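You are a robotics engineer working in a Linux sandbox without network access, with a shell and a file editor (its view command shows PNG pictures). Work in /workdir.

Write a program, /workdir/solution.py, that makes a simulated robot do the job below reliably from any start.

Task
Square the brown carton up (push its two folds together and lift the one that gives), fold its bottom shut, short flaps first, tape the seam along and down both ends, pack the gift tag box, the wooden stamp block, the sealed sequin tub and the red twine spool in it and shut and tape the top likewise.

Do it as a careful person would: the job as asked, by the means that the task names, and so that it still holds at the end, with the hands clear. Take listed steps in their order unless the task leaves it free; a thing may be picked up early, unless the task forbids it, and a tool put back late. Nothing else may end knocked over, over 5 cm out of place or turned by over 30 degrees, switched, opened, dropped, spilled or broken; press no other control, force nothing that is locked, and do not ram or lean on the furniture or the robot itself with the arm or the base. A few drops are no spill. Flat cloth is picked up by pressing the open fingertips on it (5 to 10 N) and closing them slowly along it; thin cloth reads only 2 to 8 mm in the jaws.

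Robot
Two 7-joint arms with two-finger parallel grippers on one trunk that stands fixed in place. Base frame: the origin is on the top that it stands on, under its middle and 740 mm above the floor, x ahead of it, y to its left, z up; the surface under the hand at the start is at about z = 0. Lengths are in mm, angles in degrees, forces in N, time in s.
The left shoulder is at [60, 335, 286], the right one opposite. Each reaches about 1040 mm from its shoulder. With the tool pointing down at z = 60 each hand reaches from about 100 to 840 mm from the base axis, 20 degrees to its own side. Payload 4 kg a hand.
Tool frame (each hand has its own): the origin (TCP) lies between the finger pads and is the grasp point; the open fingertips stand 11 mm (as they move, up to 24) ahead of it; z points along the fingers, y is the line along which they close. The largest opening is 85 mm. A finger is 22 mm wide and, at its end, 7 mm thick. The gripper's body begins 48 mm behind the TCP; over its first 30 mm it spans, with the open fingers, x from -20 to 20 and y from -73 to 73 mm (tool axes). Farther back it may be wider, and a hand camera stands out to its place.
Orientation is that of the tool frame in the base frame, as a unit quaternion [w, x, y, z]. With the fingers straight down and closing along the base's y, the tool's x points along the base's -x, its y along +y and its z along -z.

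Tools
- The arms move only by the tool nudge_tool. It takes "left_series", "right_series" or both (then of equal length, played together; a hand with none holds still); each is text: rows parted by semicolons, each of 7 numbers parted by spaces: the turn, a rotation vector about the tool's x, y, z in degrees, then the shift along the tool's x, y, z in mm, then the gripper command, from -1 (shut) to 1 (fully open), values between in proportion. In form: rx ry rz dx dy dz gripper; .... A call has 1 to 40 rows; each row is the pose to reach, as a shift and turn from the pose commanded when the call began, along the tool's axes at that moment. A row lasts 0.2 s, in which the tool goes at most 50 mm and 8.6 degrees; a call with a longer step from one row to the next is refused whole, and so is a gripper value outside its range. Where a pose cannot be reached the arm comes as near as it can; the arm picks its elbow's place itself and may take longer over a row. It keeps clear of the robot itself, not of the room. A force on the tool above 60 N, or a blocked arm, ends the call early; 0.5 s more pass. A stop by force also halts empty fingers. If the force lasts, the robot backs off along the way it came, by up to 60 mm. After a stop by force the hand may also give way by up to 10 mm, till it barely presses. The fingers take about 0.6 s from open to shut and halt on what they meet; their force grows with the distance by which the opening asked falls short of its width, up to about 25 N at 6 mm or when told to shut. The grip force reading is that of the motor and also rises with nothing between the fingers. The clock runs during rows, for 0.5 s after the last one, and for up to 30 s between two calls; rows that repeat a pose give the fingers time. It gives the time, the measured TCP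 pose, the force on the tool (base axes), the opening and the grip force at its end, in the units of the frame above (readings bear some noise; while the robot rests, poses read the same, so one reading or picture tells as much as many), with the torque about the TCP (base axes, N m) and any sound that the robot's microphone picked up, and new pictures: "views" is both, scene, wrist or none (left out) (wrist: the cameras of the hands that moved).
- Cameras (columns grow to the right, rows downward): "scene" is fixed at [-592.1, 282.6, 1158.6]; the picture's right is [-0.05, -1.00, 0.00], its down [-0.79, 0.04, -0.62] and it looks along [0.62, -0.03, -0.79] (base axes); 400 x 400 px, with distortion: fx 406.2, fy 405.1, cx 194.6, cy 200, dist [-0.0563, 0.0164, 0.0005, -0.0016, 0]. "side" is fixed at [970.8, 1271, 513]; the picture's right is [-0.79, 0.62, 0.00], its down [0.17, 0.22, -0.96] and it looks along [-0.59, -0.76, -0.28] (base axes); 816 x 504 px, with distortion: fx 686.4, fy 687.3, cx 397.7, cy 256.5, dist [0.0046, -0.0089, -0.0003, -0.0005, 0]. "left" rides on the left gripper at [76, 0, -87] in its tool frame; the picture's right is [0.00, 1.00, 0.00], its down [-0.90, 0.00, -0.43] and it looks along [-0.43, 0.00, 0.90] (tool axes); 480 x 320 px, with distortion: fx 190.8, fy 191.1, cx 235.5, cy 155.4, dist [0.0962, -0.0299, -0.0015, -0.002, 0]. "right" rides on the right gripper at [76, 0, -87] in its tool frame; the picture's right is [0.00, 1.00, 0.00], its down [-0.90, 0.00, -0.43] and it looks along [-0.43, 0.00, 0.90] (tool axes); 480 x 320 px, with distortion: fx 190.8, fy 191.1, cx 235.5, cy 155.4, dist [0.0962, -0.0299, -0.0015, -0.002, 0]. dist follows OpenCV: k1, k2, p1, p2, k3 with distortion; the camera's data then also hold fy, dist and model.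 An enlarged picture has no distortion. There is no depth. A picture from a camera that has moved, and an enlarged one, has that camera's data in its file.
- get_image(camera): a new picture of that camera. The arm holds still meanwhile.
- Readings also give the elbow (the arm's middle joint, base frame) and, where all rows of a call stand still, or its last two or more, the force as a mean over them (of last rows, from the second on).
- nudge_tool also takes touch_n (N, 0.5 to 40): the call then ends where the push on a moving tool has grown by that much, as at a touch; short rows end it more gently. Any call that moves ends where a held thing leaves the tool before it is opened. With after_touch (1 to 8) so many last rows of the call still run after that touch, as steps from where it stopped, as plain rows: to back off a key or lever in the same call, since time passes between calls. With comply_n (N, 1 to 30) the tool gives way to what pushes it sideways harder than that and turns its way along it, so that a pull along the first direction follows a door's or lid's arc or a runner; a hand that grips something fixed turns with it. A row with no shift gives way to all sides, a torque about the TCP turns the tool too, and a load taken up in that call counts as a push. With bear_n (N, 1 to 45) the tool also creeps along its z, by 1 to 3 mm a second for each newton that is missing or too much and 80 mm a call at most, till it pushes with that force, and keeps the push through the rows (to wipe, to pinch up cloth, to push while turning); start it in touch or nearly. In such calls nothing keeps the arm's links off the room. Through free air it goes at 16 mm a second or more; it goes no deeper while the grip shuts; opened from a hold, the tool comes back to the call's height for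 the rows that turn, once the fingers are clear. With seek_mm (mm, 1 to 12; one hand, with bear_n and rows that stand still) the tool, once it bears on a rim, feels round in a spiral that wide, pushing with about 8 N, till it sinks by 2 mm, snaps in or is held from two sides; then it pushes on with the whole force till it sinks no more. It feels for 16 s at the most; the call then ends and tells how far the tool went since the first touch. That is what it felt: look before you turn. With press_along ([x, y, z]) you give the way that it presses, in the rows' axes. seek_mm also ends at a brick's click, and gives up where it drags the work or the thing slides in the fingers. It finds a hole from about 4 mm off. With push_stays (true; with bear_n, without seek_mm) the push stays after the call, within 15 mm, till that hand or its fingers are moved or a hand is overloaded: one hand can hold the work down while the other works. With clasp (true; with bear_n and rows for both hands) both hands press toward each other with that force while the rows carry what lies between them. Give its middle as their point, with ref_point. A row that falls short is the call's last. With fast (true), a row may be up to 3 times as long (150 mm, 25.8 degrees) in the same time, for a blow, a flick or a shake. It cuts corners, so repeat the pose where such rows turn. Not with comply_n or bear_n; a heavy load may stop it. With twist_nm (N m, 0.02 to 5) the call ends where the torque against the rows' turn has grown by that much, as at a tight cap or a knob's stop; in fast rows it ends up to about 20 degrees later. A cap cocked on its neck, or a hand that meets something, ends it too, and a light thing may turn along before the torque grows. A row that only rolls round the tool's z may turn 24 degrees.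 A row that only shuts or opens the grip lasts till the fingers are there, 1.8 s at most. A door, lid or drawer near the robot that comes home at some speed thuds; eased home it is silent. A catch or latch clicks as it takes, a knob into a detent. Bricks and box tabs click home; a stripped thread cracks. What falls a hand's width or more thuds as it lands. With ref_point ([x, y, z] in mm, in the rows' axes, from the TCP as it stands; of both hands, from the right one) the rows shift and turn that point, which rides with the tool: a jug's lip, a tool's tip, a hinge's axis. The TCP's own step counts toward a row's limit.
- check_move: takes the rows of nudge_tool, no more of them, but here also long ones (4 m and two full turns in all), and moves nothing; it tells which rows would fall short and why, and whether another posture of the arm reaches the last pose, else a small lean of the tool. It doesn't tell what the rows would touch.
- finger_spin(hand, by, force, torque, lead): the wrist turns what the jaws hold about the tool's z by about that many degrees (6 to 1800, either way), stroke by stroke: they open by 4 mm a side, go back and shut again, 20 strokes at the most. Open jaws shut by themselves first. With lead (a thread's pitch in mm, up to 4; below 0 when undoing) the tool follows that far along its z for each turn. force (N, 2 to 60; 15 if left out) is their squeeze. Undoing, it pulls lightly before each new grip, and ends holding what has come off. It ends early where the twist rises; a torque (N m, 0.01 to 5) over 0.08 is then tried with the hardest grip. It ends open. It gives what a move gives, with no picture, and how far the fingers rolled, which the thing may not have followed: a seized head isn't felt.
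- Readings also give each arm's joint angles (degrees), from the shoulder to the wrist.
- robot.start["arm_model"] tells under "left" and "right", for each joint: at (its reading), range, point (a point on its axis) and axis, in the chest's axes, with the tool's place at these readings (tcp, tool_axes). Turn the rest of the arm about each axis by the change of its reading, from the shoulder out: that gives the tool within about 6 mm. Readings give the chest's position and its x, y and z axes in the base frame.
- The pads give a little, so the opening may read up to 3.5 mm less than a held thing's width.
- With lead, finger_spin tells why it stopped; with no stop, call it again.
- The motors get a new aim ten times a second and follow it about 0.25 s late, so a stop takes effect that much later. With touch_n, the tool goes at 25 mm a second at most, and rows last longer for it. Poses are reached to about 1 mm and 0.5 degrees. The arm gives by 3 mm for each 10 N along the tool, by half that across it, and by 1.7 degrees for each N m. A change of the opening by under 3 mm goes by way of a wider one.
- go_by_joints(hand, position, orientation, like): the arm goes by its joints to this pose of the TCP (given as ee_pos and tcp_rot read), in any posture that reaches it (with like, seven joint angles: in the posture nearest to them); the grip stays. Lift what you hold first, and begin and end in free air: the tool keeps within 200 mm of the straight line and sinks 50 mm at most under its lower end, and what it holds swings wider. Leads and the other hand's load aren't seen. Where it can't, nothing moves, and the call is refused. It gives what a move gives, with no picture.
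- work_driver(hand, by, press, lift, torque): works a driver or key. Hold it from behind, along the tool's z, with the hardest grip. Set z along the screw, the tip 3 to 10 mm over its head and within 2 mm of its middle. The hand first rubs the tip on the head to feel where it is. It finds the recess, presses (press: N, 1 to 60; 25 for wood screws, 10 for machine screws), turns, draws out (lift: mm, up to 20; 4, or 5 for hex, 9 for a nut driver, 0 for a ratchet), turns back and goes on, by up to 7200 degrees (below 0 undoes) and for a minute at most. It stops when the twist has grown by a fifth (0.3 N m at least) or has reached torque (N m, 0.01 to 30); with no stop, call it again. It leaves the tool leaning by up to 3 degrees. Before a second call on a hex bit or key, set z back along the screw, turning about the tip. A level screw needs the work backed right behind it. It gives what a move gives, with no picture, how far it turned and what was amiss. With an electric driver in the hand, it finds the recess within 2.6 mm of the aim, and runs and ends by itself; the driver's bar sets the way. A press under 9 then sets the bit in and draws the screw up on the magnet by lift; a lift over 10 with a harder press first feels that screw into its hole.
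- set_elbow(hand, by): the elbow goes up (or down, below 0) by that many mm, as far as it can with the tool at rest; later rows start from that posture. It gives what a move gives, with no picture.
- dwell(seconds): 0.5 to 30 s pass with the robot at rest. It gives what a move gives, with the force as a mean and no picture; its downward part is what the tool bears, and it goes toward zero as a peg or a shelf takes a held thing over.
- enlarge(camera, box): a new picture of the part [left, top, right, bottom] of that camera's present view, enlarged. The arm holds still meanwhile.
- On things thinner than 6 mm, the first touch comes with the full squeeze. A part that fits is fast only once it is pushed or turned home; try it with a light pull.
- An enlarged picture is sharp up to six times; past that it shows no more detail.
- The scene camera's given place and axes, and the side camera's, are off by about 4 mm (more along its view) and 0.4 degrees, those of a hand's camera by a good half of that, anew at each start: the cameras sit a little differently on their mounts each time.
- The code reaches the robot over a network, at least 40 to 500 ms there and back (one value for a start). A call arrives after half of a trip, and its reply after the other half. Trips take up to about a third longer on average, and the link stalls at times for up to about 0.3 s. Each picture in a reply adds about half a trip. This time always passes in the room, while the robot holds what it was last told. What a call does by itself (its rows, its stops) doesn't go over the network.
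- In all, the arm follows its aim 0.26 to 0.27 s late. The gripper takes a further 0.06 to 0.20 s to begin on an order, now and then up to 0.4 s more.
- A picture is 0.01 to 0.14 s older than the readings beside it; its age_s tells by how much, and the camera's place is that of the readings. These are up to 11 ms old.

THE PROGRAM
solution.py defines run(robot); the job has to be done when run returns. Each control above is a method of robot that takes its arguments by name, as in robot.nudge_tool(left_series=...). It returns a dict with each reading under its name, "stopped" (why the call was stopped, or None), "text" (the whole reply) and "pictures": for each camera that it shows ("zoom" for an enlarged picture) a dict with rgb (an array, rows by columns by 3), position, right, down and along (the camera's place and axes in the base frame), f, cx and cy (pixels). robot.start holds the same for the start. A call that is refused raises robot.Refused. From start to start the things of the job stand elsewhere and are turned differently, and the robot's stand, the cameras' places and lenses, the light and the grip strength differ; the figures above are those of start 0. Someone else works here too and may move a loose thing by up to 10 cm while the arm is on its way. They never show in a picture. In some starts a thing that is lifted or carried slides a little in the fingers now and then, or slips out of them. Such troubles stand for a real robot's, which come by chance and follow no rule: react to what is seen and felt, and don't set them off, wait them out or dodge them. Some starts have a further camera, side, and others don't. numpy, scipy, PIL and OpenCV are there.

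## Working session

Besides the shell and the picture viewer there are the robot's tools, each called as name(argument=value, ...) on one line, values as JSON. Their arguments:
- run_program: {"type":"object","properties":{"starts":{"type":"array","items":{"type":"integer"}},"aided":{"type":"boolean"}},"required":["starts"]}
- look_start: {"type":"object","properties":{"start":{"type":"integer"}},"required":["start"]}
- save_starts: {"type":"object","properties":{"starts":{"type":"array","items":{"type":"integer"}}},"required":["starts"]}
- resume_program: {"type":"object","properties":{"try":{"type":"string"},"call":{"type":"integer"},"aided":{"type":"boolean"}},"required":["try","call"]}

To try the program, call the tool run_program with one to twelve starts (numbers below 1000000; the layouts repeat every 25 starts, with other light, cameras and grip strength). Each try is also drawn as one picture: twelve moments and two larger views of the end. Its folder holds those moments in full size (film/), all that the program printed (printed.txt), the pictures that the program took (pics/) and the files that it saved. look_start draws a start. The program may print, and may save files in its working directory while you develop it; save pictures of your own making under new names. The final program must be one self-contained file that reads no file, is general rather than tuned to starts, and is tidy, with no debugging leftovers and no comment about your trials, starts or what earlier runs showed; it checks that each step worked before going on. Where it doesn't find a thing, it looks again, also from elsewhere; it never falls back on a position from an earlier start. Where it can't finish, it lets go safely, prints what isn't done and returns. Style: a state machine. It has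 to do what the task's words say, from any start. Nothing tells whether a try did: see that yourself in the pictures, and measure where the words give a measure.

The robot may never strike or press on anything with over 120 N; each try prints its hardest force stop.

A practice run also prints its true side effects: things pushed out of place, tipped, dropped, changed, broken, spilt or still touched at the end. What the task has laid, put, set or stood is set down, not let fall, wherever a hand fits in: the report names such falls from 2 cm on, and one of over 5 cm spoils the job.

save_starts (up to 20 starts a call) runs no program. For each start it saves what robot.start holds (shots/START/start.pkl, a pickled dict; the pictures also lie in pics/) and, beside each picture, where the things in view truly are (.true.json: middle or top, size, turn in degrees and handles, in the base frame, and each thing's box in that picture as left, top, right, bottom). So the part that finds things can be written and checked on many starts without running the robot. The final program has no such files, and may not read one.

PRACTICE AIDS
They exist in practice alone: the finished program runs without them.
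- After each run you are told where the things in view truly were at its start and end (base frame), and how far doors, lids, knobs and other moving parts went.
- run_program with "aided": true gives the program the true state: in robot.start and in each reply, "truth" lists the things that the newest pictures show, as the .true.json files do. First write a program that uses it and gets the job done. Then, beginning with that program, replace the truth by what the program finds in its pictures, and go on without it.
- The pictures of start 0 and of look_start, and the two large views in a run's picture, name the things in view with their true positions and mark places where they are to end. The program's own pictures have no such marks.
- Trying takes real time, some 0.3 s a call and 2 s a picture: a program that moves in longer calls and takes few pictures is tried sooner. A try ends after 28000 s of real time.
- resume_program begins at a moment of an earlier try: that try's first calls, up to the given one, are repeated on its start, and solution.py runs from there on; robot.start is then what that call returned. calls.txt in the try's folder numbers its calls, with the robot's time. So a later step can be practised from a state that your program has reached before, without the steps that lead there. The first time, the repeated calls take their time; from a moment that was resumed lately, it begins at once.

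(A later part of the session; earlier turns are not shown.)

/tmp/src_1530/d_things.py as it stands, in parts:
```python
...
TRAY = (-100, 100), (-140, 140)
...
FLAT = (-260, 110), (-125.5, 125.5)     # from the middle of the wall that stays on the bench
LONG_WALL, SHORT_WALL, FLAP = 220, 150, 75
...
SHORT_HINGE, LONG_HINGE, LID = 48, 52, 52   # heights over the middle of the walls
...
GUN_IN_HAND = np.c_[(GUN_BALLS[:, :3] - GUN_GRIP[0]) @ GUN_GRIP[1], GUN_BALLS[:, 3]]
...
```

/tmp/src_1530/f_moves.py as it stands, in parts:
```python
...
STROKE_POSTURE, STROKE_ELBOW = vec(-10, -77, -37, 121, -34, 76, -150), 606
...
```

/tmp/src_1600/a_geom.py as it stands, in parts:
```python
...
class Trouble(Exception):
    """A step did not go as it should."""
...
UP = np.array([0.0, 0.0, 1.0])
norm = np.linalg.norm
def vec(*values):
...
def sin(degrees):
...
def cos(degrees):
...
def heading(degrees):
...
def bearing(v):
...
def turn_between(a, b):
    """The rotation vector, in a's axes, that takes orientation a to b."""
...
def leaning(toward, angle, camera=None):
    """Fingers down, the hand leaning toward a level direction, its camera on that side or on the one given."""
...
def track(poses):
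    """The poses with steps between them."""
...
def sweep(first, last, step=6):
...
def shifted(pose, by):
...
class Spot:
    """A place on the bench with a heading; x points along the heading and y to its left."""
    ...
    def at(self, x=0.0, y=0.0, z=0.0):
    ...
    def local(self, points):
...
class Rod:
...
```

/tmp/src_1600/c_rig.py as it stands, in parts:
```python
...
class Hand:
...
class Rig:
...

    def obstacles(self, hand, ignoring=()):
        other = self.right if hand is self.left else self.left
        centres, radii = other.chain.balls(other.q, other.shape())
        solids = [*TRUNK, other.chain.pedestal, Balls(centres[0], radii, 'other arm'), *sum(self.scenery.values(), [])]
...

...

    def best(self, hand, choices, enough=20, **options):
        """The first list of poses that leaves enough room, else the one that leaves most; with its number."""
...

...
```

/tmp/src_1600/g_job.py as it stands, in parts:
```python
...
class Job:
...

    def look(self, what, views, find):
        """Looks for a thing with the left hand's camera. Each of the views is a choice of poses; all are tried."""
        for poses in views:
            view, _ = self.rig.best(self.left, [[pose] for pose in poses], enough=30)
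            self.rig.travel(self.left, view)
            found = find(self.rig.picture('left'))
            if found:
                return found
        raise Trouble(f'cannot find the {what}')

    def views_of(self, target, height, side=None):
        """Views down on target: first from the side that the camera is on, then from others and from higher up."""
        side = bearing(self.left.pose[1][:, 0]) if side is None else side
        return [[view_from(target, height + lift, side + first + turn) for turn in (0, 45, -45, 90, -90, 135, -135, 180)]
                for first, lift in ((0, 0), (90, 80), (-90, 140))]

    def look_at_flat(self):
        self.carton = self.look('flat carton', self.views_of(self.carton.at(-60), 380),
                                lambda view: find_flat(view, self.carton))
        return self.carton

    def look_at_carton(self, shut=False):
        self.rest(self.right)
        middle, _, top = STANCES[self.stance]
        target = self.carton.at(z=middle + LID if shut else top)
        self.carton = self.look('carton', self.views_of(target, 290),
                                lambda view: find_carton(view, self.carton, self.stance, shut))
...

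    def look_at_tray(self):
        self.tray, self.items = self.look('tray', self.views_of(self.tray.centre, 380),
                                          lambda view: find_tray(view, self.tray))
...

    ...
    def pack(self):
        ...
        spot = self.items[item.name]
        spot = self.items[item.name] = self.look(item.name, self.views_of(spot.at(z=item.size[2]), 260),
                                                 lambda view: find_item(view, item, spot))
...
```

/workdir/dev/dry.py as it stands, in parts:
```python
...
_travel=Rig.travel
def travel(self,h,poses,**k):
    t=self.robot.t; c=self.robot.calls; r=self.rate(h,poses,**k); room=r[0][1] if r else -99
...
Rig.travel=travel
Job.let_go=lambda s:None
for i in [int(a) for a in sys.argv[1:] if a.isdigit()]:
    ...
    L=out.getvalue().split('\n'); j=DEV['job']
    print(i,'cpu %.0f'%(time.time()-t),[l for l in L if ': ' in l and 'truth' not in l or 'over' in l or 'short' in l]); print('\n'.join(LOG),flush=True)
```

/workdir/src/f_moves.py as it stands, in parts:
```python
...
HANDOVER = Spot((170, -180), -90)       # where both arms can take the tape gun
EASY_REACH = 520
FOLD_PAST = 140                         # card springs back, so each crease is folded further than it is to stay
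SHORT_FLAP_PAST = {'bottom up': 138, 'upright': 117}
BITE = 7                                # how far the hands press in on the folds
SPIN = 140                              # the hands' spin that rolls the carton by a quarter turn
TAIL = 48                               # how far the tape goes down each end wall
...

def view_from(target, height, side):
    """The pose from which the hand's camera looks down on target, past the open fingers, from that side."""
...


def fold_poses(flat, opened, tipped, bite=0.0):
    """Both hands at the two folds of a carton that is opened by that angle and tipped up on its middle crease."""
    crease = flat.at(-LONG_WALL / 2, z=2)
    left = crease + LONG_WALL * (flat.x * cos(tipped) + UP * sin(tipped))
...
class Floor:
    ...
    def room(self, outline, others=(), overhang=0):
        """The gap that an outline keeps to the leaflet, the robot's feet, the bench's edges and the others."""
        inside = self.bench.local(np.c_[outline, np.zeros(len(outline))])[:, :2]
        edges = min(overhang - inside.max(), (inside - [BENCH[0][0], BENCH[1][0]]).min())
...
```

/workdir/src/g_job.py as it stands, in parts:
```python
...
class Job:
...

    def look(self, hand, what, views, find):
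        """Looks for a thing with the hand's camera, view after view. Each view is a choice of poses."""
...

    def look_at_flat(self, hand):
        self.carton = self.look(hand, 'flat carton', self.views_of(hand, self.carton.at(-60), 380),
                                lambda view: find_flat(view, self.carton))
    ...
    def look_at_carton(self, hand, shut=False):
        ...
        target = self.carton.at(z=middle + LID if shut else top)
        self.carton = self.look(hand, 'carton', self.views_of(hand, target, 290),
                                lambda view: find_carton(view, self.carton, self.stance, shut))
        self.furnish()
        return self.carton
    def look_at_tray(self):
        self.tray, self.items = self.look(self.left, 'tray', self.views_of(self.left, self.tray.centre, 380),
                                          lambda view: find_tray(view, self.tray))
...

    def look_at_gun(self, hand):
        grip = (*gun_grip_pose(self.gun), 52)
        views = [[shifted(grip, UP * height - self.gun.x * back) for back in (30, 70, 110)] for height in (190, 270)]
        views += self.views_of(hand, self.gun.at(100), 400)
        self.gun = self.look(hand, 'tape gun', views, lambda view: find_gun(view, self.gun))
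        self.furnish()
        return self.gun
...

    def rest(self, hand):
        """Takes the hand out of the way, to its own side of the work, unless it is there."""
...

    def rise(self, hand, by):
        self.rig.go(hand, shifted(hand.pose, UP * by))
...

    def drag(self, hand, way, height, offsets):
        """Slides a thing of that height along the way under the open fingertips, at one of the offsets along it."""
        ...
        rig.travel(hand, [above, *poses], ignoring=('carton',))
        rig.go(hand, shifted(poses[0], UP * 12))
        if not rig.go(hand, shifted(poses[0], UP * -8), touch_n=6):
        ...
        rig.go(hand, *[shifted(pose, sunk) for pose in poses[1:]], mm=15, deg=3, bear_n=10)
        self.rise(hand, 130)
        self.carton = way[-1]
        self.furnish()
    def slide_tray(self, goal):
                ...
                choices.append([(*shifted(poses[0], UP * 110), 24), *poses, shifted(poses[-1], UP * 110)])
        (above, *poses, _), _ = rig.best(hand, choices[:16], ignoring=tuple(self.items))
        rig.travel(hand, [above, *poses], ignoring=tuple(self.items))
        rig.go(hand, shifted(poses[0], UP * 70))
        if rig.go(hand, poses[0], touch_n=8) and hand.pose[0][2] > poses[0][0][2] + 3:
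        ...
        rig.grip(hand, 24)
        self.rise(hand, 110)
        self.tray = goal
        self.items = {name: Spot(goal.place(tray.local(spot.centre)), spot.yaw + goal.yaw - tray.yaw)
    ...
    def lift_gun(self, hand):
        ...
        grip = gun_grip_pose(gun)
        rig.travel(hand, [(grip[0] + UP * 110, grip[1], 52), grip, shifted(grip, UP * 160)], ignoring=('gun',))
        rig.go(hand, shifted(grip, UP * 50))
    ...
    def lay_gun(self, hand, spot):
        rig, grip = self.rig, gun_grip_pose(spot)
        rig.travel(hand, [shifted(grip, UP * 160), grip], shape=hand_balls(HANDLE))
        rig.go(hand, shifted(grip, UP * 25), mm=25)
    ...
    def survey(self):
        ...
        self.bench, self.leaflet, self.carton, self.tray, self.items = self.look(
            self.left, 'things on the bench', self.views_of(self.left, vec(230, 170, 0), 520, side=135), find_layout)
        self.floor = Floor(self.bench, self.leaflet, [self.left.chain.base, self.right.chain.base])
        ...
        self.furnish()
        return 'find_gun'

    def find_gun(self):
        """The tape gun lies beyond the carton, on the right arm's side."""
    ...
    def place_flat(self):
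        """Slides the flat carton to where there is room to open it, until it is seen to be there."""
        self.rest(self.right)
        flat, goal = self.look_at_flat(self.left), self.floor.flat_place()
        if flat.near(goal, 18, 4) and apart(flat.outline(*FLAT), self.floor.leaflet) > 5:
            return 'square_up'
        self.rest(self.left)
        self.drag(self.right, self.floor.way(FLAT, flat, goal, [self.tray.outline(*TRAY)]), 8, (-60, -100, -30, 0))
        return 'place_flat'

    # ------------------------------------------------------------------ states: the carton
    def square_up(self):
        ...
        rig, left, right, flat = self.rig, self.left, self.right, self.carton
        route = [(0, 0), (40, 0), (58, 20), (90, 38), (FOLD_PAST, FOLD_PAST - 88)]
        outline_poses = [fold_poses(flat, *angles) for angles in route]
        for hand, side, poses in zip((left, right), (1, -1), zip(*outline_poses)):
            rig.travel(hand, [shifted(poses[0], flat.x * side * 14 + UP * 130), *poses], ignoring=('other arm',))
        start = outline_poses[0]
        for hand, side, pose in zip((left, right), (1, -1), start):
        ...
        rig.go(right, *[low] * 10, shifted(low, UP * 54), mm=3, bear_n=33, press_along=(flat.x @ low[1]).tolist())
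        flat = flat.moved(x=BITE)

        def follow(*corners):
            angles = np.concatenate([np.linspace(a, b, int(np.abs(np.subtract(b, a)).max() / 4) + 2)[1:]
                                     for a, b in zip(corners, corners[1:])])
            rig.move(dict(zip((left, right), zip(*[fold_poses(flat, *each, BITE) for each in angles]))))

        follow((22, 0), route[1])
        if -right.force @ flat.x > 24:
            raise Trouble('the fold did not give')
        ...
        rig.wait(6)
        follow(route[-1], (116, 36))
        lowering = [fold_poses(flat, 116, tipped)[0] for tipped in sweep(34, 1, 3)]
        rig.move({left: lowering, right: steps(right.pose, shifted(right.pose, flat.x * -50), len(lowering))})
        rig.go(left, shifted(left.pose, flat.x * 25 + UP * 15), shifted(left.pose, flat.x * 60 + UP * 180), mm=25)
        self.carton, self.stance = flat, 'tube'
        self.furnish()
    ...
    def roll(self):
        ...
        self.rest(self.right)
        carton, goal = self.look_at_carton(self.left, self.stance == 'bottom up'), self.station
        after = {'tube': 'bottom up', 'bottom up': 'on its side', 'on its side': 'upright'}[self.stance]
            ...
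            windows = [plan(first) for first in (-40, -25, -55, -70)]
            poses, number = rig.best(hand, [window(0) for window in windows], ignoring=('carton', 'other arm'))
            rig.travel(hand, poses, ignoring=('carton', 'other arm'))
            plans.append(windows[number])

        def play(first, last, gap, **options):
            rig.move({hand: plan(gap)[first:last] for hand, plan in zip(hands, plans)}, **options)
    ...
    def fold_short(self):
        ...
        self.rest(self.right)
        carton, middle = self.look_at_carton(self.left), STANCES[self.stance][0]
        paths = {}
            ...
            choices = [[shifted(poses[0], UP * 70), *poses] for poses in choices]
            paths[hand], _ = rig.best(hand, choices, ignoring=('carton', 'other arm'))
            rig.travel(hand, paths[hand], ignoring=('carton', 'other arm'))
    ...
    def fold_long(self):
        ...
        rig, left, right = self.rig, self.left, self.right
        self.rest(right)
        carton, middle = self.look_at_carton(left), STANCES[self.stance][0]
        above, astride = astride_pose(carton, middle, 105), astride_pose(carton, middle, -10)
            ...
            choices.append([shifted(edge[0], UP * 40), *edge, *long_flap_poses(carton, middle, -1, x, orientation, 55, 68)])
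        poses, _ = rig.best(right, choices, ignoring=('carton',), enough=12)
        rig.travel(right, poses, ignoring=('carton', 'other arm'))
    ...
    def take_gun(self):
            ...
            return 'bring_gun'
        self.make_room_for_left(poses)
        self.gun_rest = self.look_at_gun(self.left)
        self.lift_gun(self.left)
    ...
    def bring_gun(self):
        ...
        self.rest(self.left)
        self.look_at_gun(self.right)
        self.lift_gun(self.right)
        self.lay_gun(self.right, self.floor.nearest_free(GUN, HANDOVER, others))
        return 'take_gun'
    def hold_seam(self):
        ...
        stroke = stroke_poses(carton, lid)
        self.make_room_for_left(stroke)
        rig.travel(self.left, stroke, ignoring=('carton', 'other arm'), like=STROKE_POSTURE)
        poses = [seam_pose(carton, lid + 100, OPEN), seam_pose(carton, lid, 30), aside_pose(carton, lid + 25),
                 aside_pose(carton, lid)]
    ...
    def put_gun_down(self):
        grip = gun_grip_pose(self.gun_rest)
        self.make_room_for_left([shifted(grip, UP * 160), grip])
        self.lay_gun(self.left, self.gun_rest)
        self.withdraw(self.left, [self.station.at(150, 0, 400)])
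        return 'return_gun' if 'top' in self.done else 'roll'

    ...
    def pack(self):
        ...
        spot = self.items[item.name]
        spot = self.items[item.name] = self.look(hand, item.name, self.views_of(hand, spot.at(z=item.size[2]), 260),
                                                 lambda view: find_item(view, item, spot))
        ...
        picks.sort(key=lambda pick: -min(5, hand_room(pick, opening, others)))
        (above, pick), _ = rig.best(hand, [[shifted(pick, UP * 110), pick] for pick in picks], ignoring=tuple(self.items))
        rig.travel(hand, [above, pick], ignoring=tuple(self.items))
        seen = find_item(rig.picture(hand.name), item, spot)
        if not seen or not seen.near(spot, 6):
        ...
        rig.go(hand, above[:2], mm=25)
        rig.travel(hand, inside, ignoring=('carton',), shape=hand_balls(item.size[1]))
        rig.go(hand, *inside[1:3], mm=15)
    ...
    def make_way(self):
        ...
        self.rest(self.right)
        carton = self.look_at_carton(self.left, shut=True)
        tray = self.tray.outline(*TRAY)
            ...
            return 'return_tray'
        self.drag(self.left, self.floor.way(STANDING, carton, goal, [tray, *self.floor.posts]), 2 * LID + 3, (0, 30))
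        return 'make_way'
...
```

```bash
cd /workdir && cat > dev/ed.py <<'E'
class Ed:
    def __init__(s,f): s.f='/workdir/'+f; s.s=open(s.f).read()
    def rep(s,a,b,n=1):
        assert s.s.count(a)==n or (n==0 and a in s.s),(a,s.s.count(a)); s.s=s.s.replace(a,b); return s
    def cut(s,a,b,new):
        i=s.s.index(a); j=s.s.index(b,i) if b else len(s.s); s.s=s.s[:i]+new+s.s[j:]; return s
    def __enter__(s): return s
    def __exit__(s,t,*a):
        if t is None: open(s.f,'w').write(s.s)
E
python3 - <<'E'
exec(open('/workdir/dev/ed.py').read())
with Ed('src/f_moves.py') as e:
    e.cut("def view_from(","def fold_poses",'''def view_from(target, distance, side, lean=0):
    """The pose from which the hand's camera looks down on target, past the open fingers, from that side."""
    orientation = leaning(heading(side), lean)
    camera = target + distance * (UP * cos(lean + 11) + heading(side) * sin(lean + 11))
    return camera - orientation @ HAND_CAMERA, orientation, OPEN


''')
    e.rep("EASY_REACH = 520\n","""EASY_REACH = 520
# Where each hand waits, first choice first: bearing and distance from its shoulder, and height.
RESTS = {'left': ((18, 480, 320), (55, 420, 400), (100, 350, 400)),
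         'right': ((83, 410, 320), (62, 300, 400), (20, 300, 400), (-45, 300, 400))}
""")
with Ed('src/c_rig.py') as e:
    e.rep('''    def obstacles(self, hand, ignoring=()):
        other = self.right if hand is self.left else self.left
''','''    def other(self, hand):
        return self.right if hand is self.left else self.left

    def obstacles(self, hand, ignoring=()):
        other = self.other(hand)
''')
    e.cut("    def best(self","    def travel(",'''    def best(self, hand, choices, enough=20, least=-15, **options):
        """The number of the first list of poses that leaves enough room, else of the one that leaves most."""
        most, found = least, None
        for number, poses in enumerate(choices):
            room = max((room for _, room in self.rate(hand, poses, **options)), default=-math.inf)
            if room >= enough:
                return number
            if room > most:
                most, found = room, number
        return found

    def choose(self, hand, choices, **options):
        number = self.best(hand, choices, **options)
        if number is None:
            raise Trouble(f'the {hand.name} hand cannot get there')
        return choices[number]

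''')
with Ed('src/g_job.py') as e:
    e.cut("    def look(self, hand","    def look_at_flat",'''    def look(self, what, views, find):
        """Looks for a thing, view after view. A view is a hand, what it aims at and a choice of poses for it."""
        rig = self.rig
        for hand, target, poses in views:
            number = rig.best(hand, [[pose] for pose in poses], enough=30, least=5, ignoring=('other arm',))
            if number is not None:
                position, orientation, _ = pose = poses[number]
                self.make_room(hand, [pose], sight=Rod(target, position + orientation @ HAND_CAMERA, 90, 'sight'))
                rig.travel(hand, [pose])
                found = find(rig.picture(hand.name))
                if found:
                    return found
        raise Trouble(f'cannot find the {what}')

    @staticmethod
    def views_of(hand, target, distance, side=None):
        """Views down on target: first from the side that the camera is on, then from others and from farther off."""
        side = bearing(hand.pose[1][:, 0]) if side is None else side
        home, turns = bearing(hand.chain.base - target), (0, 45, -45, 90, -90, 135, -135, 180)
        return [(hand, target, [view_from(target, distance + more, side + first + turn) for turn in turns]
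                 + [view_from(target, distance + more, home + first / 3, lean) for lean in (15, 30)])
                for first, more in ((0, 0), (90, 80), (-90, 140))]

''')
    e.rep("self.look(hand, 'flat","self.look('flat").rep("self.look(hand, 'carton'","self.look('carton'").rep("self.look(self.left, 'tray'","self.look('tray'")
    e.rep("self.look(hand, item.name, self","self.look(item.name, self").rep("            self.left, 'things on the bench', ","            'things on the bench', ")
    e.cut("    def look_at_gun","        self.furnish()",'''    def look_at_gun(self, hand):
        grip, middle = (*gun_grip_pose(self.gun), 52), self.gun.at(100)
        views = [(hand, middle, [shifted(grip, UP * height - self.gun.x * back) for back in (30, 70, 110)])
                 for height in (190, 270)]
        self.gun = self.look('tape gun', views + self.views_of(hand, middle, 400), lambda view: find_gun(view, self.gun))
''')
    e.cut("    def rest(self, hand):","    def rise(self",'''    def rest(self, hand, later=()):
        """Takes the hand to the first of its waiting places where it has room, turning it no more than need be."""
        orientations = [leaning(heading(side), 0) for side in range(0, 360, 45)]
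        orientations.sort(key=lambda orientation: norm(turn_between(hand.pose[1], orientation)))
        choices = [[(hand.chain.base + heading(side) * distance + UP * height, orientation)]
                   for side, distance, height in RESTS[hand.name] for orientation in orientations]
        self.rig.travel(hand, self.rig.choose(hand, choices, enough=35, later=later), later=later)

    def make_room(self, hand, poses, ignoring=(), sight=None, **options):
        """Takes the other arm out of the way of this hand's poses, and out of its sight, unless it is so."""
        other, postures = self.rig.other(hand), self.rig.rate(hand, poses, ('other arm', *ignoring), **options)
        later = [hand.chain.swept(q, poses, hand.shape()) for q, _ in postures[:1]] + [sight] * bool(sight)
        if later and np.min(other.chain.gaps(other.q, other.shape(), later)[:-1]) < 35:
            self.rest(other, later)

    def reach(self, hand, poses, **options):
        """Takes the hand to the first of the poses, with the other arm out of their way."""
        self.make_room(hand, poses, **options)
        self.rig.travel(hand, poses, **options)

''')
    e.cut("    def drag(self","        rig.go(hand, shifted(poses[0], UP * 12))",'''    def plan_drag(self, hands, way, height, offsets):
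        """A hand, and poses for its open fingertips on the carton along as much of the way as it can manage."""
        for count, hand in itertools.product(range(len(way), 1, -2), hands):
            choices = []
            for x, turn in itertools.product(offsets, (0, -45, -90, 45, 180, 135)):
                poses = [fingertips_at(spot.at(x, 0, height), leaning(heading(spot.yaw + turn), 0), OPEN)
                         for spot in way[:count]]
                choices.append([shifted(poses[0], UP * 110), *poses, shifted(poses[-1], UP * 110)])
            number = self.rig.best(hand, choices, enough=15, least=5, ignoring=('carton', 'other arm'))
            if number is not None:
                return hand, choices[number][:-1]
        raise Trouble('no hand can slide the carton')

    def drag(self, hands, way, height, offsets):
        """Slides the carton along the way, pressing on it at that height and at one of the offsets along it."""
        rig = self.rig
        hand, (above, *poses) = self.plan_drag(hands, way, height, offsets)
        self.reach(hand, [above, *poses], ignoring=('carton',))
''')
    e.rep('''        self.rise(hand, 130)
        self.carton = way[-1]''','''        self.rise(hand, 110)
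        self.carton = way[len(poses) - 1]''')
    e.rep('''        (above, *poses, _), _ = rig.best(hand, choices[:16], ignoring=tuple(self.items))
        rig.travel(hand, [above, *poses], ignoring=tuple(self.items))
''','''        above, *poses, _ = rig.choose(hand, choices, enough=12, ignoring=('other arm', *self.items))
        self.reach(hand, [above, *poses], ignoring=tuple(self.items))
''')
    e.rep("rig.travel(hand, [(grip[0] + UP * 110, grip[1], 52)","self.reach(hand, [(grip[0] + UP * 110, grip[1], 52)")
    e.rep("rig.travel(hand, [shifted(grip, UP * 160), grip], shape","self.reach(hand, [shifted(grip, UP * 160), grip], shape")
    e.cut("    def find_gun(self)","        self.furnish()",'''    def seek_gun(self):
        """Searches the rest of the bench for the tape gun, with whichever hand can look there."""
        front = self.bench.yaw + 90
        views = [self.views_of(hand, self.bench.at(x, y), 420, front)[0]
                 for x, y in ((-810, -130), (-1020, -230), (-1080, -480), (-600, -130), (-150, -450))
                 for hand in (self.left, self.right)]
        self.gun = self.look('tape gun', views, lambda view: find_gun(view, None))
''')
    e.rep("return 'find_gun'","return 'seek_gun'")
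    e.rep('''        self.rest(self.right)
        flat, goal''','''        flat, goal''')
    e.rep('''        self.rest(self.left)
        self.drag(self.right, self.floor.way(FLAT, flat, goal, [self.tray.outline(*TRAY)]), 8, (-60, -100, -30, 0))
''','''        way = self.floor.way(FLAT, flat, goal, [self.tray.outline(*TRAY)])
        self.drag((self.right, self.left), way, 8, (-60, -160, 20))
''')
    e.rep('''        self.rest(self.right)
        carton, goal =''','''        carton, goal =''')
    e.rep('''        self.rest(self.right)
        carton, middle =''','''        carton, middle =''')
    e.rep('''        self.rest(right)
        carton, middle =''','''        carton, middle =''')
    e.rep('''            poses, number = rig.best(hand, [window(0) for window in windows], ignoring=('carton', 'other arm'))
            rig.travel(hand, poses, ignoring=('carton', 'other arm'))
''','''            number = rig.best(hand, [window(0) for window in windows], ignoring=('carton', 'other arm'))
            if number is None:
                raise Trouble(f'the {hand.name} hand cannot roll the carton there')
            rig.travel(hand, windows[number](0), ignoring=('carton', 'other arm'))
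''')
    e.rep("paths[hand], _ = rig.best(","paths[hand] = rig.choose(").rep("poses, _ = rig.best(right","poses = rig.choose(right")
    e.rep('''        self.make_room_for_left(poses)
''','').rep('''        self.rest(self.left)
        self.look_at_gun(self.right)
        self.lift_gun(self.right)
        self.lay''','''        self.look_at_gun(self.right)
        self.lift_gun(self.right)
        self.lay''').rep('''            self.rest(self.left)
            self.look_at_gun''','''            self.look_at_gun''')
    e.rep('''        self.make_room_for_left(stroke)
        rig.travel(self.left, stroke, ignoring=('carton', 'other arm'), like=STROKE_POSTURE)
''','''        self.reach(self.left, stroke, ignoring=('carton',), like=STROKE_POSTURE)
''')
    e.rep('''        grip = gun_grip_pose(self.gun_rest)
        self.make_room_for_left([shifted(grip, UP * 160), grip])
''','').rep('''        self.withdraw(self.left, [self.station.at(150, 0, 400)])
''','')
    e.rep('''        self.rest(self.right)
        inside =''','''        inside =''')
    e.rep('''        (above, pick), _ = rig.best(hand, [[shifted(pick, UP * 110), pick] for pick in picks], ignoring=tuple(self.items))
        rig.travel(hand, [above, pick], ignoring=tuple(self.items))
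''','''        above, pick = rig.choose(hand, [[shifted(pick, UP * 110), pick] for pick in picks], ignoring=tuple(self.items))
        self.reach(hand, [above, pick], ignoring=tuple(self.items))
''')
    e.rep("rig.travel(hand, inside, ignoring","self.reach(hand, inside, ignoring")
    e.rep('''        self.rest(self.right)
        carton = self.look_at_carton(self.left, shut=True)''','''        carton = self.look_at_carton(self.left, shut=True)''')
    e.rep("self.drag(self.left, self.floor.way(STANDING, carton, goal, [tray, *self.floor.posts]), 2 * LID + 3, (0, 30))","way = self.floor.way(STANDING, carton, goal, [tray, *self.floor.posts])\n        self.drag((self.left, self.right), way, 2 * LID + 3, (0, 40, -40))")
with Ed('dev/dry.py') as e:
    e.rep("if ': ' in l and 'truth' not in l or 'over' in l or 'short' in l]","if ': ' in l and 'truth' not in l or 'over' in l or 'short by' in l]")
E
cat > dev/dr.sh <<'E'
#!/bin/bash
# dr.sh [flags] layouts... : dry runs on two cores
cd /workdir; F=(); L=(); for a in "$@"; do [[ $a == -* ]] && F+=($a) || L+=($a); done
export OMP_NUM_THREADS=1 OPENBLAS_NUM_THREADS=1
printf '%s\n' "${L[@]}" | xargs -P2 -I{} sh -c "timeout 200 python3 dev/dry.py {} ${F[*]} > /tmp/dry{}.txt 2>&1"
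for i in "${L[@]}"; do cut -c1-260 /tmp/dry$i.txt; done
E
chmod +x dev/dr.sh; dev/dr.sh 13 1 4 6 23 22
```

```text
13 cpu 24 ['== over at call 387, t 813 finish']
   place_flat left room 50 t 16 calls 4 
   place_flat right room 21 t 19 calls 13 
   put_gun_down left room 50 t 14 calls 4 
   hold_seam left room 11 t 8 calls 2 29 own ball 23 step 6/8 [ 13 -44 -78 129   6  49 141]
   make_way left room 50 t 15 calls 8 
1 cpu 7 ['roll: the left hand cannot roll the carton there', 'Given up. Done: []', '== over at call 73, t 165 roll']
   place_flat left room 40 t 20 calls 9 
   place_flat right room 11 t 10 calls 2 11 joint 3 step 11/12 [ -75  -32 -161  100  -13   50  -53]
4 cpu 8 ['short by 20 mm and 0 degrees left[-45.  70. -64.  29.  44. 121. -31.]', 'square_up: a pose is out of reach', 'Given up. Done: []', '== over at call 85, t 186 square_up']
   clear_tray left room 50 t 15 calls 3 
   place_flat left room 45 t 14 calls 4 
   place_flat right room 12 t 8 calls 1 12 other arm ball 16 step 7/9 [ -84  -34 -161   97  -13   52  -15]
   place_flat right room 6 t 4 calls 2 6 other arm ball 16 step 4/9 [ -94  -44 -164   76  -12   62  -63]
6 cpu 38 ['== over at call 416, t 904 finish']
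   seek_gun right room -5 t 7 calls 2 50 joint 6 step 0/1 [-19  -1 -37  90  -1  91 -18]
   seek_gun left room -5 t 12 calls 8 -5 other arm ball 25 step 0/1 [ 58  44 -70  68  48  80 150]
   clear_tray left room 50 t 17 calls 5 
   place_flat right room 11 t 3 calls 1 18 joint 4 step 3/14 [ -64  -22 -108  135  -32   42   59]
   roll right room 24 t 14 calls 6 
   take_gun left room 36 t 15 calls 6 
   put_gun_down right room 31 t 18 calls 6 
   roll right room 21 t 15 calls 6 
   pack left room -7 t 7 calls 2 -7 leaflet ball 30 step 3/4 [  10   81 -102   42   81  114  -52]
   hold_seam left room 11 t 17 calls 6 29 own ball 23 step 6/8 [ 13 -44 -78 129   6  49 141]
   put_gun_down left room 8 t 18 calls 6 -2 wall ball 39 step 2/5 [-120  -79   99   40   87   43  -14]
   return_tray left room -6 t 10 calls 6 -1 carton ball 35 step 10/12 [-114  -65  -89   93  -65   90  -55]
23 cpu 5 ['place_flat: the right hand cannot get there', 'Given up. Done: []', '== over at call 27, t 65 place_flat']
   seek_gun right room -5 t 7 calls 2 50 joint 6 step 0/1 [-19  -1 -37  90  -1  91 -18]
   seek_gun left room -5 t 6 calls 3 -5 other arm ball 25 step 0/1 [ 58  44 -70  68  48  80 150]
   clear_tray left room 50 t 16 calls 4 
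22 cpu 9 ['short by 20 mm and 0 degrees left[-44.  67. -43.  31.  24. 122.  43.]', 'roll: a pose is out of reach', 'Given up. Done: []', '== over at call 84, t 173 roll']
   place_flat right room -3 t 10 calls 3 -3 other arm ball 16 step 7/10 [ -75  -34 -158   97  -15   52  -78]
   place_flat right room -2 t 7 calls 4 -2 other arm ball 16 step 4/9 [ -92  -46 -164   73  -13   64  -70]
   roll left room -12 t 3 calls 1 -12 joint 6 step 0/34 [-43  66 -40  31  22 122  44]
```

```bash
cd /workdir && python3 - <<'E'
exec(open('/workdir/dev/ed.py').read())
with Ed('src/g_job.py') as e:
    e.cut("        front = self.bench.yaw + 90","        self.gun = self.look('tape gun', views, lambda view: find_gun(view, None))",'''        views = []
        for x, y in ((-1020, -150), (-1050, -450), (-650, -150), (-150, -450)):
            target = self.bench.at(x, y)
            hands = sorted((self.left, self.right), key=lambda hand: norm(hand.chain.base - target))
            views += [self.views_of(hand, target, 420)[0] for hand in hands]
''')
    e.rep('''        flat = flat.moved(x=BITE)

        def follow(*corners):
            angles = np.concatenate([np.linspace(a, b, int(np.abs(np.subtract(b, a)).max() / 4) + 2)[1:]
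                                     for a, b in zip(corners, corners[1:])])
            rig.move(dict(zip((left, right), zip(*[fold_poses(flat, *each, BITE) for each in angles]))))

        follow((22, 0), route[1])
''','''        flat = flat.moved(x=BITE)

        def follow(*corners):
            stages = np.concatenate([np.linspace(a, b, int(np.abs(np.subtract(b, a)).max() / 4) + 2)[1:]
                                     for a, b in zip(corners, corners[1:])])
            rig.move(dict(zip((left, right), zip(*[fold_poses(flat, *stage, BITE) for stage in stages]))))

        follow((22, 0, 0), route[1])
''')
    e.rep('''        route = [(0, 0), (40, 0), (58, 20), (90, 38), (FOLD_PAST, FOLD_PAST - 88)]
        outline_poses = [fold_poses(flat, *angles) for angles in route]
''','''        slide = np.clip(flat.local(self.station.centre)[0], -135, 0)
        route = [(0, 0, 0), (40, 0, 0), (58, 20, .2 * slide), (90, 38, .4 * slide), (FOLD_PAST, FOLD_PAST - 88, slide)]
        lowering = [fold_poses(flat, 116, tipped, slide)[0] for tipped in sweep(34, 1, 3)]
        outline_poses = [fold_poses(flat, *stage) for stage in route]
''')
    e.rep('''            rig.travel(hand, [shifted(poses[0], flat.x * side * 14 + UP * 130), *poses], ignoring=('other arm',))
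''','''            ahead = [*poses, *lowering[-1:] * (hand is left)]
            rig.travel(hand, [shifted(poses[0], flat.x * side * 14 + UP * 130), *ahead], ignoring=('other arm',))
''')
    e.rep('''        follow(route[-1], (116, 36))
        lowering = [fold_poses(flat, 116, tipped)[0] for tipped in sweep(34, 1, 3)]
''','''        follow(route[-1], (116, 36, slide))
        lowering = [shifted(pose, flat.x * BITE) for pose in lowering]
''')
    e.rep("self.carton, self.stance = flat, 'tube'","self.carton, self.stance = flat.moved(x=slide), 'tube'")
with Ed('src/f_moves.py') as e:
    e.rep("def fold_poses(flat, opened, tipped, bite=0.0):\n    \"\"\"Both hands at the two folds of a carton that is opened by that angle and tipped up on its middle crease.\"\"\"\n    crease = flat.at(-LONG_WALL / 2, z=2)",
          "def fold_poses(flat, opened, tipped, slid, bite=0.0):\n    \"\"\"Both hands at the folds of a carton that is opened, tipped up on its middle crease and slid by so much.\"\"\"\n    crease = flat.at(slid - LONG_WALL / 2, z=2)")
    e.rep("(-45, 300, 400))}","(-45, 300, 400), (-80, 350, 400))}")
with Ed('dev/dry.py') as e:
    e.rep("Job.let_go=lambda s:None","import traceback\ndef lg(s): LOG.append('   '+' < '.join('%s:%d'%(f.name,f.lineno) for f in traceback.extract_tb(sys.exc_info()[2])[::-1]))\nJob.let_go=lg")
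E
dev/dr.sh 1 4 6 23 22 0
```

```text
1 cpu 28 ['== over at call 388, t 810 finish']
   place_flat left room 40 t 20 calls 9 
   place_flat right room 11 t 7 calls 1 11 joint 3 step 11/12 [ -75  -32 -161  100  -13   50  -53]
   hold_seam left room 7 t 10 calls 2 25 own ball 23 step 6/8 [ 14 -44 -77 129   5  50 141]
   put_gun_down left room 50 t 15 calls 4 
   make_way right room 26 t 20 calls 13 
4 cpu 20 ['hold_seam: no free way for the right arm', 'Given up. Done: []', '== over at call 160, t 343 hold_seam']
   place_flat left room 44 t 15 calls 5 
   place_flat right room 11 t 8 calls 1 11 other arm ball 16 step 7/9 [ -84  -34 -161   97  -13   52  -15]
   place_flat right room 6 t 4 calls 2 6 other arm ball 16 step 4/9 [ -94  -44 -164   76  -12   62  -63]
   roll right room 12 t 10 calls 4 12 mast ball 9 step 27/32 [ -84  -30 -168   97   34   31  136]
   take_gun left room 50 t 21 calls 10 
   hold_seam left room -0 t 10 calls 2 22 own ball 23 step 2/8 [ 90  -9 -44 125  35  89  93]
   hold_seam right room -99 t 0 calls 0 none
   travel:183 < travel:33 < hold_seam:467 < enter:31 < enter:64 < run:21
6 cpu 50 ['== over at call 412, t 904 finish']
   place_flat right room 36 t 14 calls 4 
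   take_gun right room 32 t 14 calls 4 
   hold_seam left room 50 t 14 calls 6 
   put_gun_down left room 9 t 13 calls 4 -2 wall ball 39 step 2/5 [-120  -79   99   40   87   43  -14]
   pack left room -7 t 7 calls 2 -7 leaflet ball 30 step 3/4 [  10   81 -102   42   81  114  -52]
   hold_seam left room 11 t 14 calls 4 29 own ball 23 step 6/8 [ 13 -44 -78 129   6  49 141]
   put_gun_down left room 8 t 13 calls 4 -2 wall ball 39 step 2/5 [-120  -79   99   40   87   43  -14]
   return_tray left room -6 t 10 calls 6 -1 carton ball 35 step 10/12 [-114  -65  -89   93  -65   90  -55]
23 cpu 5 ['place_flat: the right hand cannot get there', 'Given up. Done: []', '== over at call 22, t 41 place_flat']
   choose:160 < rest:108 < make_room:115 < look:57 < look_at_flat:74 < place_flat:278 < enter:31 < enter:64 < run:21
22 cpu 17 ['hold_seam: no free way for the right arm', 'Given up. Done: []', '== over at call 146, t 307 hold_seam']
   place_flat right room -3 t 11 calls 4 -3 other arm ball 16 step 7/10 [ -75  -34 -158   97  -15   52  -78]
   place_flat right room -3 t 6 calls 4 -2 other arm ball 16 step 4/9 [ -92  -46 -164   73  -13   64  -70]
   roll right room 9 t 6 calls 1 9 joint 3 step 7/32 [ -85  -31 -171   96   37   32  134]
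   hold_seam left room -4 t 9 calls 2 11 own ball 23 step 2/8 [ 80 -11 -54 125  33  88  95]
   hold_seam right room -99 t 0 calls 0 none
   travel:183 < travel:33 < hold_seam:467 < enter:31 < enter:64 < run:21
0 cpu 30 ['== over at call 363, t 757 finish']
   hold_seam left room 11 t 9 calls 2 29 own ball 23 step 6/8 [ 13 -44 -78 129   6  49 141]
```

```bash
cd /workdir && cat > dev/x5.py <<'E'
exec(open('/workdir/dev/off.py').read())
for i in (1,2,4,5,8,10,16,22,13):
    t=things(i)['carton leaflet']; L=Spot(t['centre'],t['yaw']+180)
    print(i,[uv(L.at(x,96))[:2].round() for x in (-210,210)],round(L.yaw%360))
rig=mock_rig(13); rig.scenery.pop('leaflet'); L,R=rig.left,rig.right; L.load=GUN_IN_HAND; L.width=21
def stroke(c,lid):
    ch=L.chain; shape=L.shape(); obs=rig.obstacles(L,('bench','other arm'))
    q=ch.follow(stroke_poses(c,lid)[0],STROKE_POSTURE,25)[0]; q0=q[0]
    wall,top=123,lid+11
    def run(q,poses):
        m=99
        for p in track(poses):
            q,ok=ch.follow(p,q,6); m=min(m,ch.clearance(q,shape,obs)[0],ch.slack(q)[0]*2.5,99 if ok[0] else -99)
        return q,m
    q,a=run(q,stroke_poses(c,lid)+[roller_pose(c,0,top,0)])
    rig.robot.q['left']=q[0]; rig.robot.set_elbow('left',STROKE_ELBOW-ch.forward(q)[2][0,3,2]); q=rig.robot.q['left'][None]
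    q,b=run(q,[roller_pose(c,*p) for p in ((0,top,0),(50,top,10),(wall-14,top,40),(wall,lid,48),(wall,lid-48,48),(wall,lid-48,32),(wall+70,lid+50,35))])
    return q0,a,b
for u,v,yaw in [(420,24,45),(420,0,45),(420,-25,45),(440,0,45),(440,-25,45),(460,-25,45),(420,0,55),(420,-15,55),(440,-15,55),(420,-15,62),(440,-15,62),(400,0,62)]:
    c=Spot(xy(u,v),yaw); out=[]
    for lid in (179,104):
        q0,a,b=stroke(c,lid); later=[L.chain.swept(q0,stroke_poses(c,lid),L.shape())]; rs=[]
        for x in (65,45,25):
            cc=c.moved(x=x-65)
            r=rig.rate(R,[seam_pose(cc,lid+100,OPEN),seam_pose(cc,lid,30),aside_pose(cc,lid+25),aside_pose(cc,lid)],('other arm',),later=later)
            rs.append(round(max([x for _,x in r],default=-99)))
        out.append('L %3.0f %3.0f R %s'%(a,b,rs))
    print(u,v,yaw,' | '.join(out),flush=True)
E
python3 dev/x5.py
```

```text
1 [array([-40., 204.]), array([372., 124.])] 56
2 [array([-15., 268.]), array([382., 131.])] 64
4 [array([-52., 165.]), array([360.,  85.])] 56
5 [array([-21., 145.]), array([396.,  94.])] 52
8 [array([46., 98.]), array([466., 113.])] 43
10 [array([-19., 109.]), array([401., 109.])] 45
16 [array([-46., 188.]), array([363.,  93.])] 58
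22 [array([-25., 206.]), array([374.,  76.])] 63
13 [array([ 10., 144.]), array([430., 144.])] 45
420 24 45 L  46  40 R [38, 41, 23] | L  11  60 R [50, 41, 23]
420 0 45 L  44  34 R [36, 41, 23] | L  -8  50 R [50, 41, 23]
420 -25 45 L  35  26 R [46, 41, 23] | L -24  40 R [50, 41, 23]
440 0 45 L  27  27 R [-99, 41, 23] | L  -8  51 R [50, 41, 23]
440 -25 45 L  16  21 R [-99, 41, 23] | L -25  45 R [50, 41, 23]
460 -25 45 L  -2  12 R [-99, -99, 23] | L -31  38 R [-99, 41, 23]
420 0 55 L  -9  49 R [-99, 27, 23] | L  -8  50 R [32, 39, 23]
420 -15 55 L   1  43 R [-99, 27, 23] | L   3  45 R [37, 34, 23]
440 -15 55 L  15  41 R [-99, -99, 23] | L   4  50 R [-99, 38, 23]
420 -15 62 L -32 -41 R [-99, -99, 2] | L -44  48 R [-99, 1, 23]
440 -15 62 L -12  51 R [-99, -99, -99] | L -25  51 R [-99, -99, 3]
400 0 62 L -43  -4 R [-99, 2, 20] | L -60  16 R [21, 30, 23]
```

```bash
cd /workdir && cat > dev/x5.py <<'E'
exec(open('/workdir/dev/off.py').read())
rig=mock_rig(13); rig.scenery.pop('leaflet'); L,R=rig.left,rig.right; L.load=GUN_IN_HAND; L.width=21
print(L.chain.limits.T)
ch=L.chain; shape=L.shape(); obs=rig.obstacles(L,('bench','other arm'))
def run(q,poses):
    m=np.full(len(q),99.); w=['']*len(q)
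    for k,p in enumerate(track(poses)):
        q,ok=ch.follow(p,q,6); G=ch.gaps(q,shape,obs); J=np.minimum(q-ch.limits[:,0],ch.limits[:,1]-q)*[1,1,1,4,1,1,1]*2.5
        for i in range(len(q)):
            o,b=np.unravel_index(G[:,i].argmin(),G[:,i].shape)
            for val,name in ((G[:,i].min(),'%s b%d s%d'%(([x.name for x in obs]+['own'])[o],b,k)),(J[i].min(),'j%d s%d'%(J[i].argmin()+1,k)),(99 if ok[i] else -99,'reach')):
                if val<m[i]: m[i]=val; w[i]=name
    return q,m,w
def null(q,pose,ts):
    out={0:q}
    for sgn in (1,-1):
        p=q; last=None
        for t in range(1,9):
            _,_,P,A=ch.forward(p); J=np.c_[np.cross(A[0],pose[0]-P[0])/300,A[0]].T; n=np.linalg.svd(J)[2][-1]
            n=n*np.sign(n@last) if last is not None else n*np.sign(n[2])*sgn; last=n
            p=ch.follow(pose,p+n*12,5)[0][0]; out[sgn*t]=p
    return np.array([out[t] for t in ts])
for u,v,yaw in [(420,24,45),(420,-15,45),(440,-15,45),(440,-15,52)]:
    c=Spot(xy(u,v),yaw)
    for lid in (179,104):
        wall,top=123,lid+11; P=stroke_poses(c,lid)
        q0=null(ch.follow(P[0],STROKE_POSTURE,25)[0][0],P[0],range(-8,9,2))
        q,m,w=run(q0,P+[roller_pose(c,0,top,0)])
        print(u,v,yaw,lid)
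        for i in range(len(q)):
            if m[i]>-15: print('    ',q0[i].round(),q[i].round(),round(m[i]),w[i])
E
python3 dev/x5.py
```

```text
[[-175. -126. -175.    2. -175. -117. -175.]
 [ 175.  126.  175.  145.  175.  117.  175.]]
420 24 45 179
     [   7.  -60.  -53.  121.  -14.   63. -180.] [  40.  -41.   25.  123.   -3.   59. -150.] -12 j7 s0
     [  -1.  -69.  -46.  121.  -25.   68. -164.] [  25.  -37.   22.  123.  -14.   61. -134.] 27 j7 s0
     [ -10.  -77.  -37.  121.  -34.   76. -150.] [   8.  -33.   18.  123.  -24.   66. -120.] 46 mast b17 s0
     [ -20.  -84.  -27.  121.  -40.   86. -137.] [ -10.  -30.   12.  123.  -32.   72. -108.] 44 mast b17 s0
     [ -32.  -88.  -16.  121.  -44.   97. -125.] [-28. -29.   4. 122. -38.  79. -98.] 40 own b23 s2
     [ -44.  -91.   -4.  122.  -46.  109. -113.] [-46. -29.  -3. 122. -42.  86. -89.] 14 mast b10 s7
420 24 45 104
     [   4.  -66.  -61.  130.  -24.   55. -179.] [  40.  -40.   30.  136.   -4.   46. -143.] -11 j7 s0
     [  -1.  -75.  -53.  130.  -33.   62. -164.] [  26.  -36.   27.  136.  -16.   48. -126.] 14 own b23 s6
     [  -9.  -84.  -43.  130.  -41.   72. -151.] [   9.  -31.   22.  136.  -27.   53. -110.] 11 own b23 s6
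     [ -19.  -92.  -32.  130.  -46.   84. -139.] [ -9. -28.  15. 136. -35.  60. -98.] 9 own b23 s6
     [ -29.  -98.  -20.  130.  -48.   96. -128.] [-26. -26.   6. 136. -40.  66. -88.] 9 own b23 s6
     [ -41. -101.   -7.  131.  -48.  108. -117.] [-43. -26.  -2. 135. -43.  73. -80.] 9 own b23 s7
420 -15 45 179
     [   4.  -72.  -43.  121.  -22.   74. -167.] [  32.  -44.   26.  123.   -6.   65. -142.] 21 j7 s0
     [  -5.  -80.  -33.  121.  -30.   81. -152.] [  17.  -40.   25.  123.  -16.   68. -127.] 38 own b23 s2
     [ -16.  -86.  -23.  121.  -36.   90. -138.] [   1.  -35.   22.  123.  -24.   73. -113.] 28 own b23 s2
     [ -28.  -90.  -11.  121.  -39.  100. -125.] [ -16.  -32.   17.  123.  -30.   79. -100.] 13 own b23 s2
     [ -40.  -91.    1.  122.  -40.  111. -112.] [-33. -30.  10. 122. -35.  86. -90.] 0 own b23 s2
     [-52. -90.  12. 122. -38. 121. -98.] [-50. -29.   3. 122. -38.  92. -81.] -14 mast b10 s6
420 -15 45 104
440 -15 45 179
     [  14.  -63.  -48.  123.  -11.   67. -181.] [  47.  -48.   29.  122.    6.   65. -156.] -14 j7 s0
     [   5.  -71.  -40.  123.  -21.   71. -165.] [  34.  -43.   30.  122.   -5.   65. -140.] 19 own b23 s2
     [  -5.  -78.  -32.  123.  -29.   78. -149.] [  19.  -38.   29.  122.  -15.   67. -124.] 20 own b23 s2
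     [ -16.  -84.  -21.  124.  -34.   87. -135.] [   3.  -33.   25.  122.  -24.   72. -110.] 21 own b23 s2
     [ -28.  -88.  -10.  124.  -38.   97. -122.] [-15. -29.  19. 121. -31.  78. -98.] 5 own b23 s2
     [ -40.  -89.    1.  124.  -39.  108. -108.] [-33. -26.  11. 121. -35.  85. -88.] -10 own b23 s2
440 -15 45 104
     [  12.  -69.  -56.  132.  -20.   60. -181.] [  48.  -50.   35.  135.    9.   53. -152.] -15 own b23 s5
440 -15 52 179
     [  -4.  -69.  -45.  120.  -23.   70. -168.] [  23.  -41.   24.  123.   -9.   63. -140.] 19 j7 s0
     [ -13.  -77.  -36.  121.  -31.   78. -153.] [   8.  -37.   22.  123.  -19.   66. -125.] 36 mast b17 s0
     [ -24.  -84.  -26.  121.  -37.   87. -139.] [  -9.  -33.   17.  123.  -27.   72. -112.] 35 mast b17 s0
     [ -35.  -89.  -15.  121.  -41.   98. -126.] [ -27.  -31.   12.  123.  -33.   78. -100.] 29 own b23 s2
     [ -47.  -91.   -3.  121.  -43.  109. -114.] [-44. -30.   5. 123. -38.  85. -91.] 9 mast b10 s7
440 -15 52 104
     [  -5.  -76.  -52.  129.  -31.   65. -168.] [  24.  -41.   29.  136.   -9.   50. -134.] -1 own b23 s6
     [ -13.  -85.  -43.  130.  -38.   74. -154.] [  10.  -36.   27.  136.  -20.   53. -118.] -4 own b23 s6
     [ -22.  -93.  -31.  130.  -43.   85. -141.] [  -6.  -32.   22.  136.  -28.   59. -103.] -6 own b23 s6
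     [ -33.  -99.  -19.  130.  -45.   97. -130.] [-23. -29.  16. 136. -34.  65. -92.] -7 own b23 s6
     [ -45. -102.   -6.  130.  -44.  108. -118.] [-39. -27.   8. 136. -38.  72. -83.] -6 own b23 s6
```

```bash
cd /workdir && cat > dev/x6.py <<'E'

def xy(u,v,z=0): return vec((u+v)/2**.5,(u-v)/2**.5,z)
def probe(self):
    rig, left = self.rig, self.left
    self.rest(self.right, [Rod(self.station.at(-300,0,300), self.station.at(0,0,300), 150, 'x')])
    lid=104; wall,top=123,lid+11
    for u,v,yaw in [(420,24,45),(420,8,45),(420,-4,45),(420,-14,45),(430,-8,50),(440,-20,52)]:
        c=Spot(xy(u,v),yaw); P=stroke_poses(c,lid)
        try:
            rig.travel(left,[shifted(P[0],UP*0)],like=STROKE_POSTURE+vec(7,7,-8,0,8,-7,-12))
            for k,p in enumerate(P[1:]+[roller_pose(c,-30,top,-5),roller_pose(c,0,top,0)]):
                t=DEV['t']; rig.go(left,p,mm=10,deg=3)
                print('probe: ',u,v,yaw,k,'err %.1f'%norm(left.measured[0]-p[0]),'F',left.force,'model %.0f'%left.chain.clearance(left.q,left.shape(21),TRUNK)[0],left.q.round(),'%.1f'%(DEV['t']-t))
                if k==2 and v<-10: snap('probe',c.at(-120,100,320),cam='scene',size=400)
        except Trouble as t: print('probe: ',u,v,yaw,t)
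        rig.go(left,shifted(left.pose,UP*60-c.y*30))
Job.seek_gun=probe
E
python3 dev/build.py truth extra=dev/x6.py
```

```text
(no output)
```

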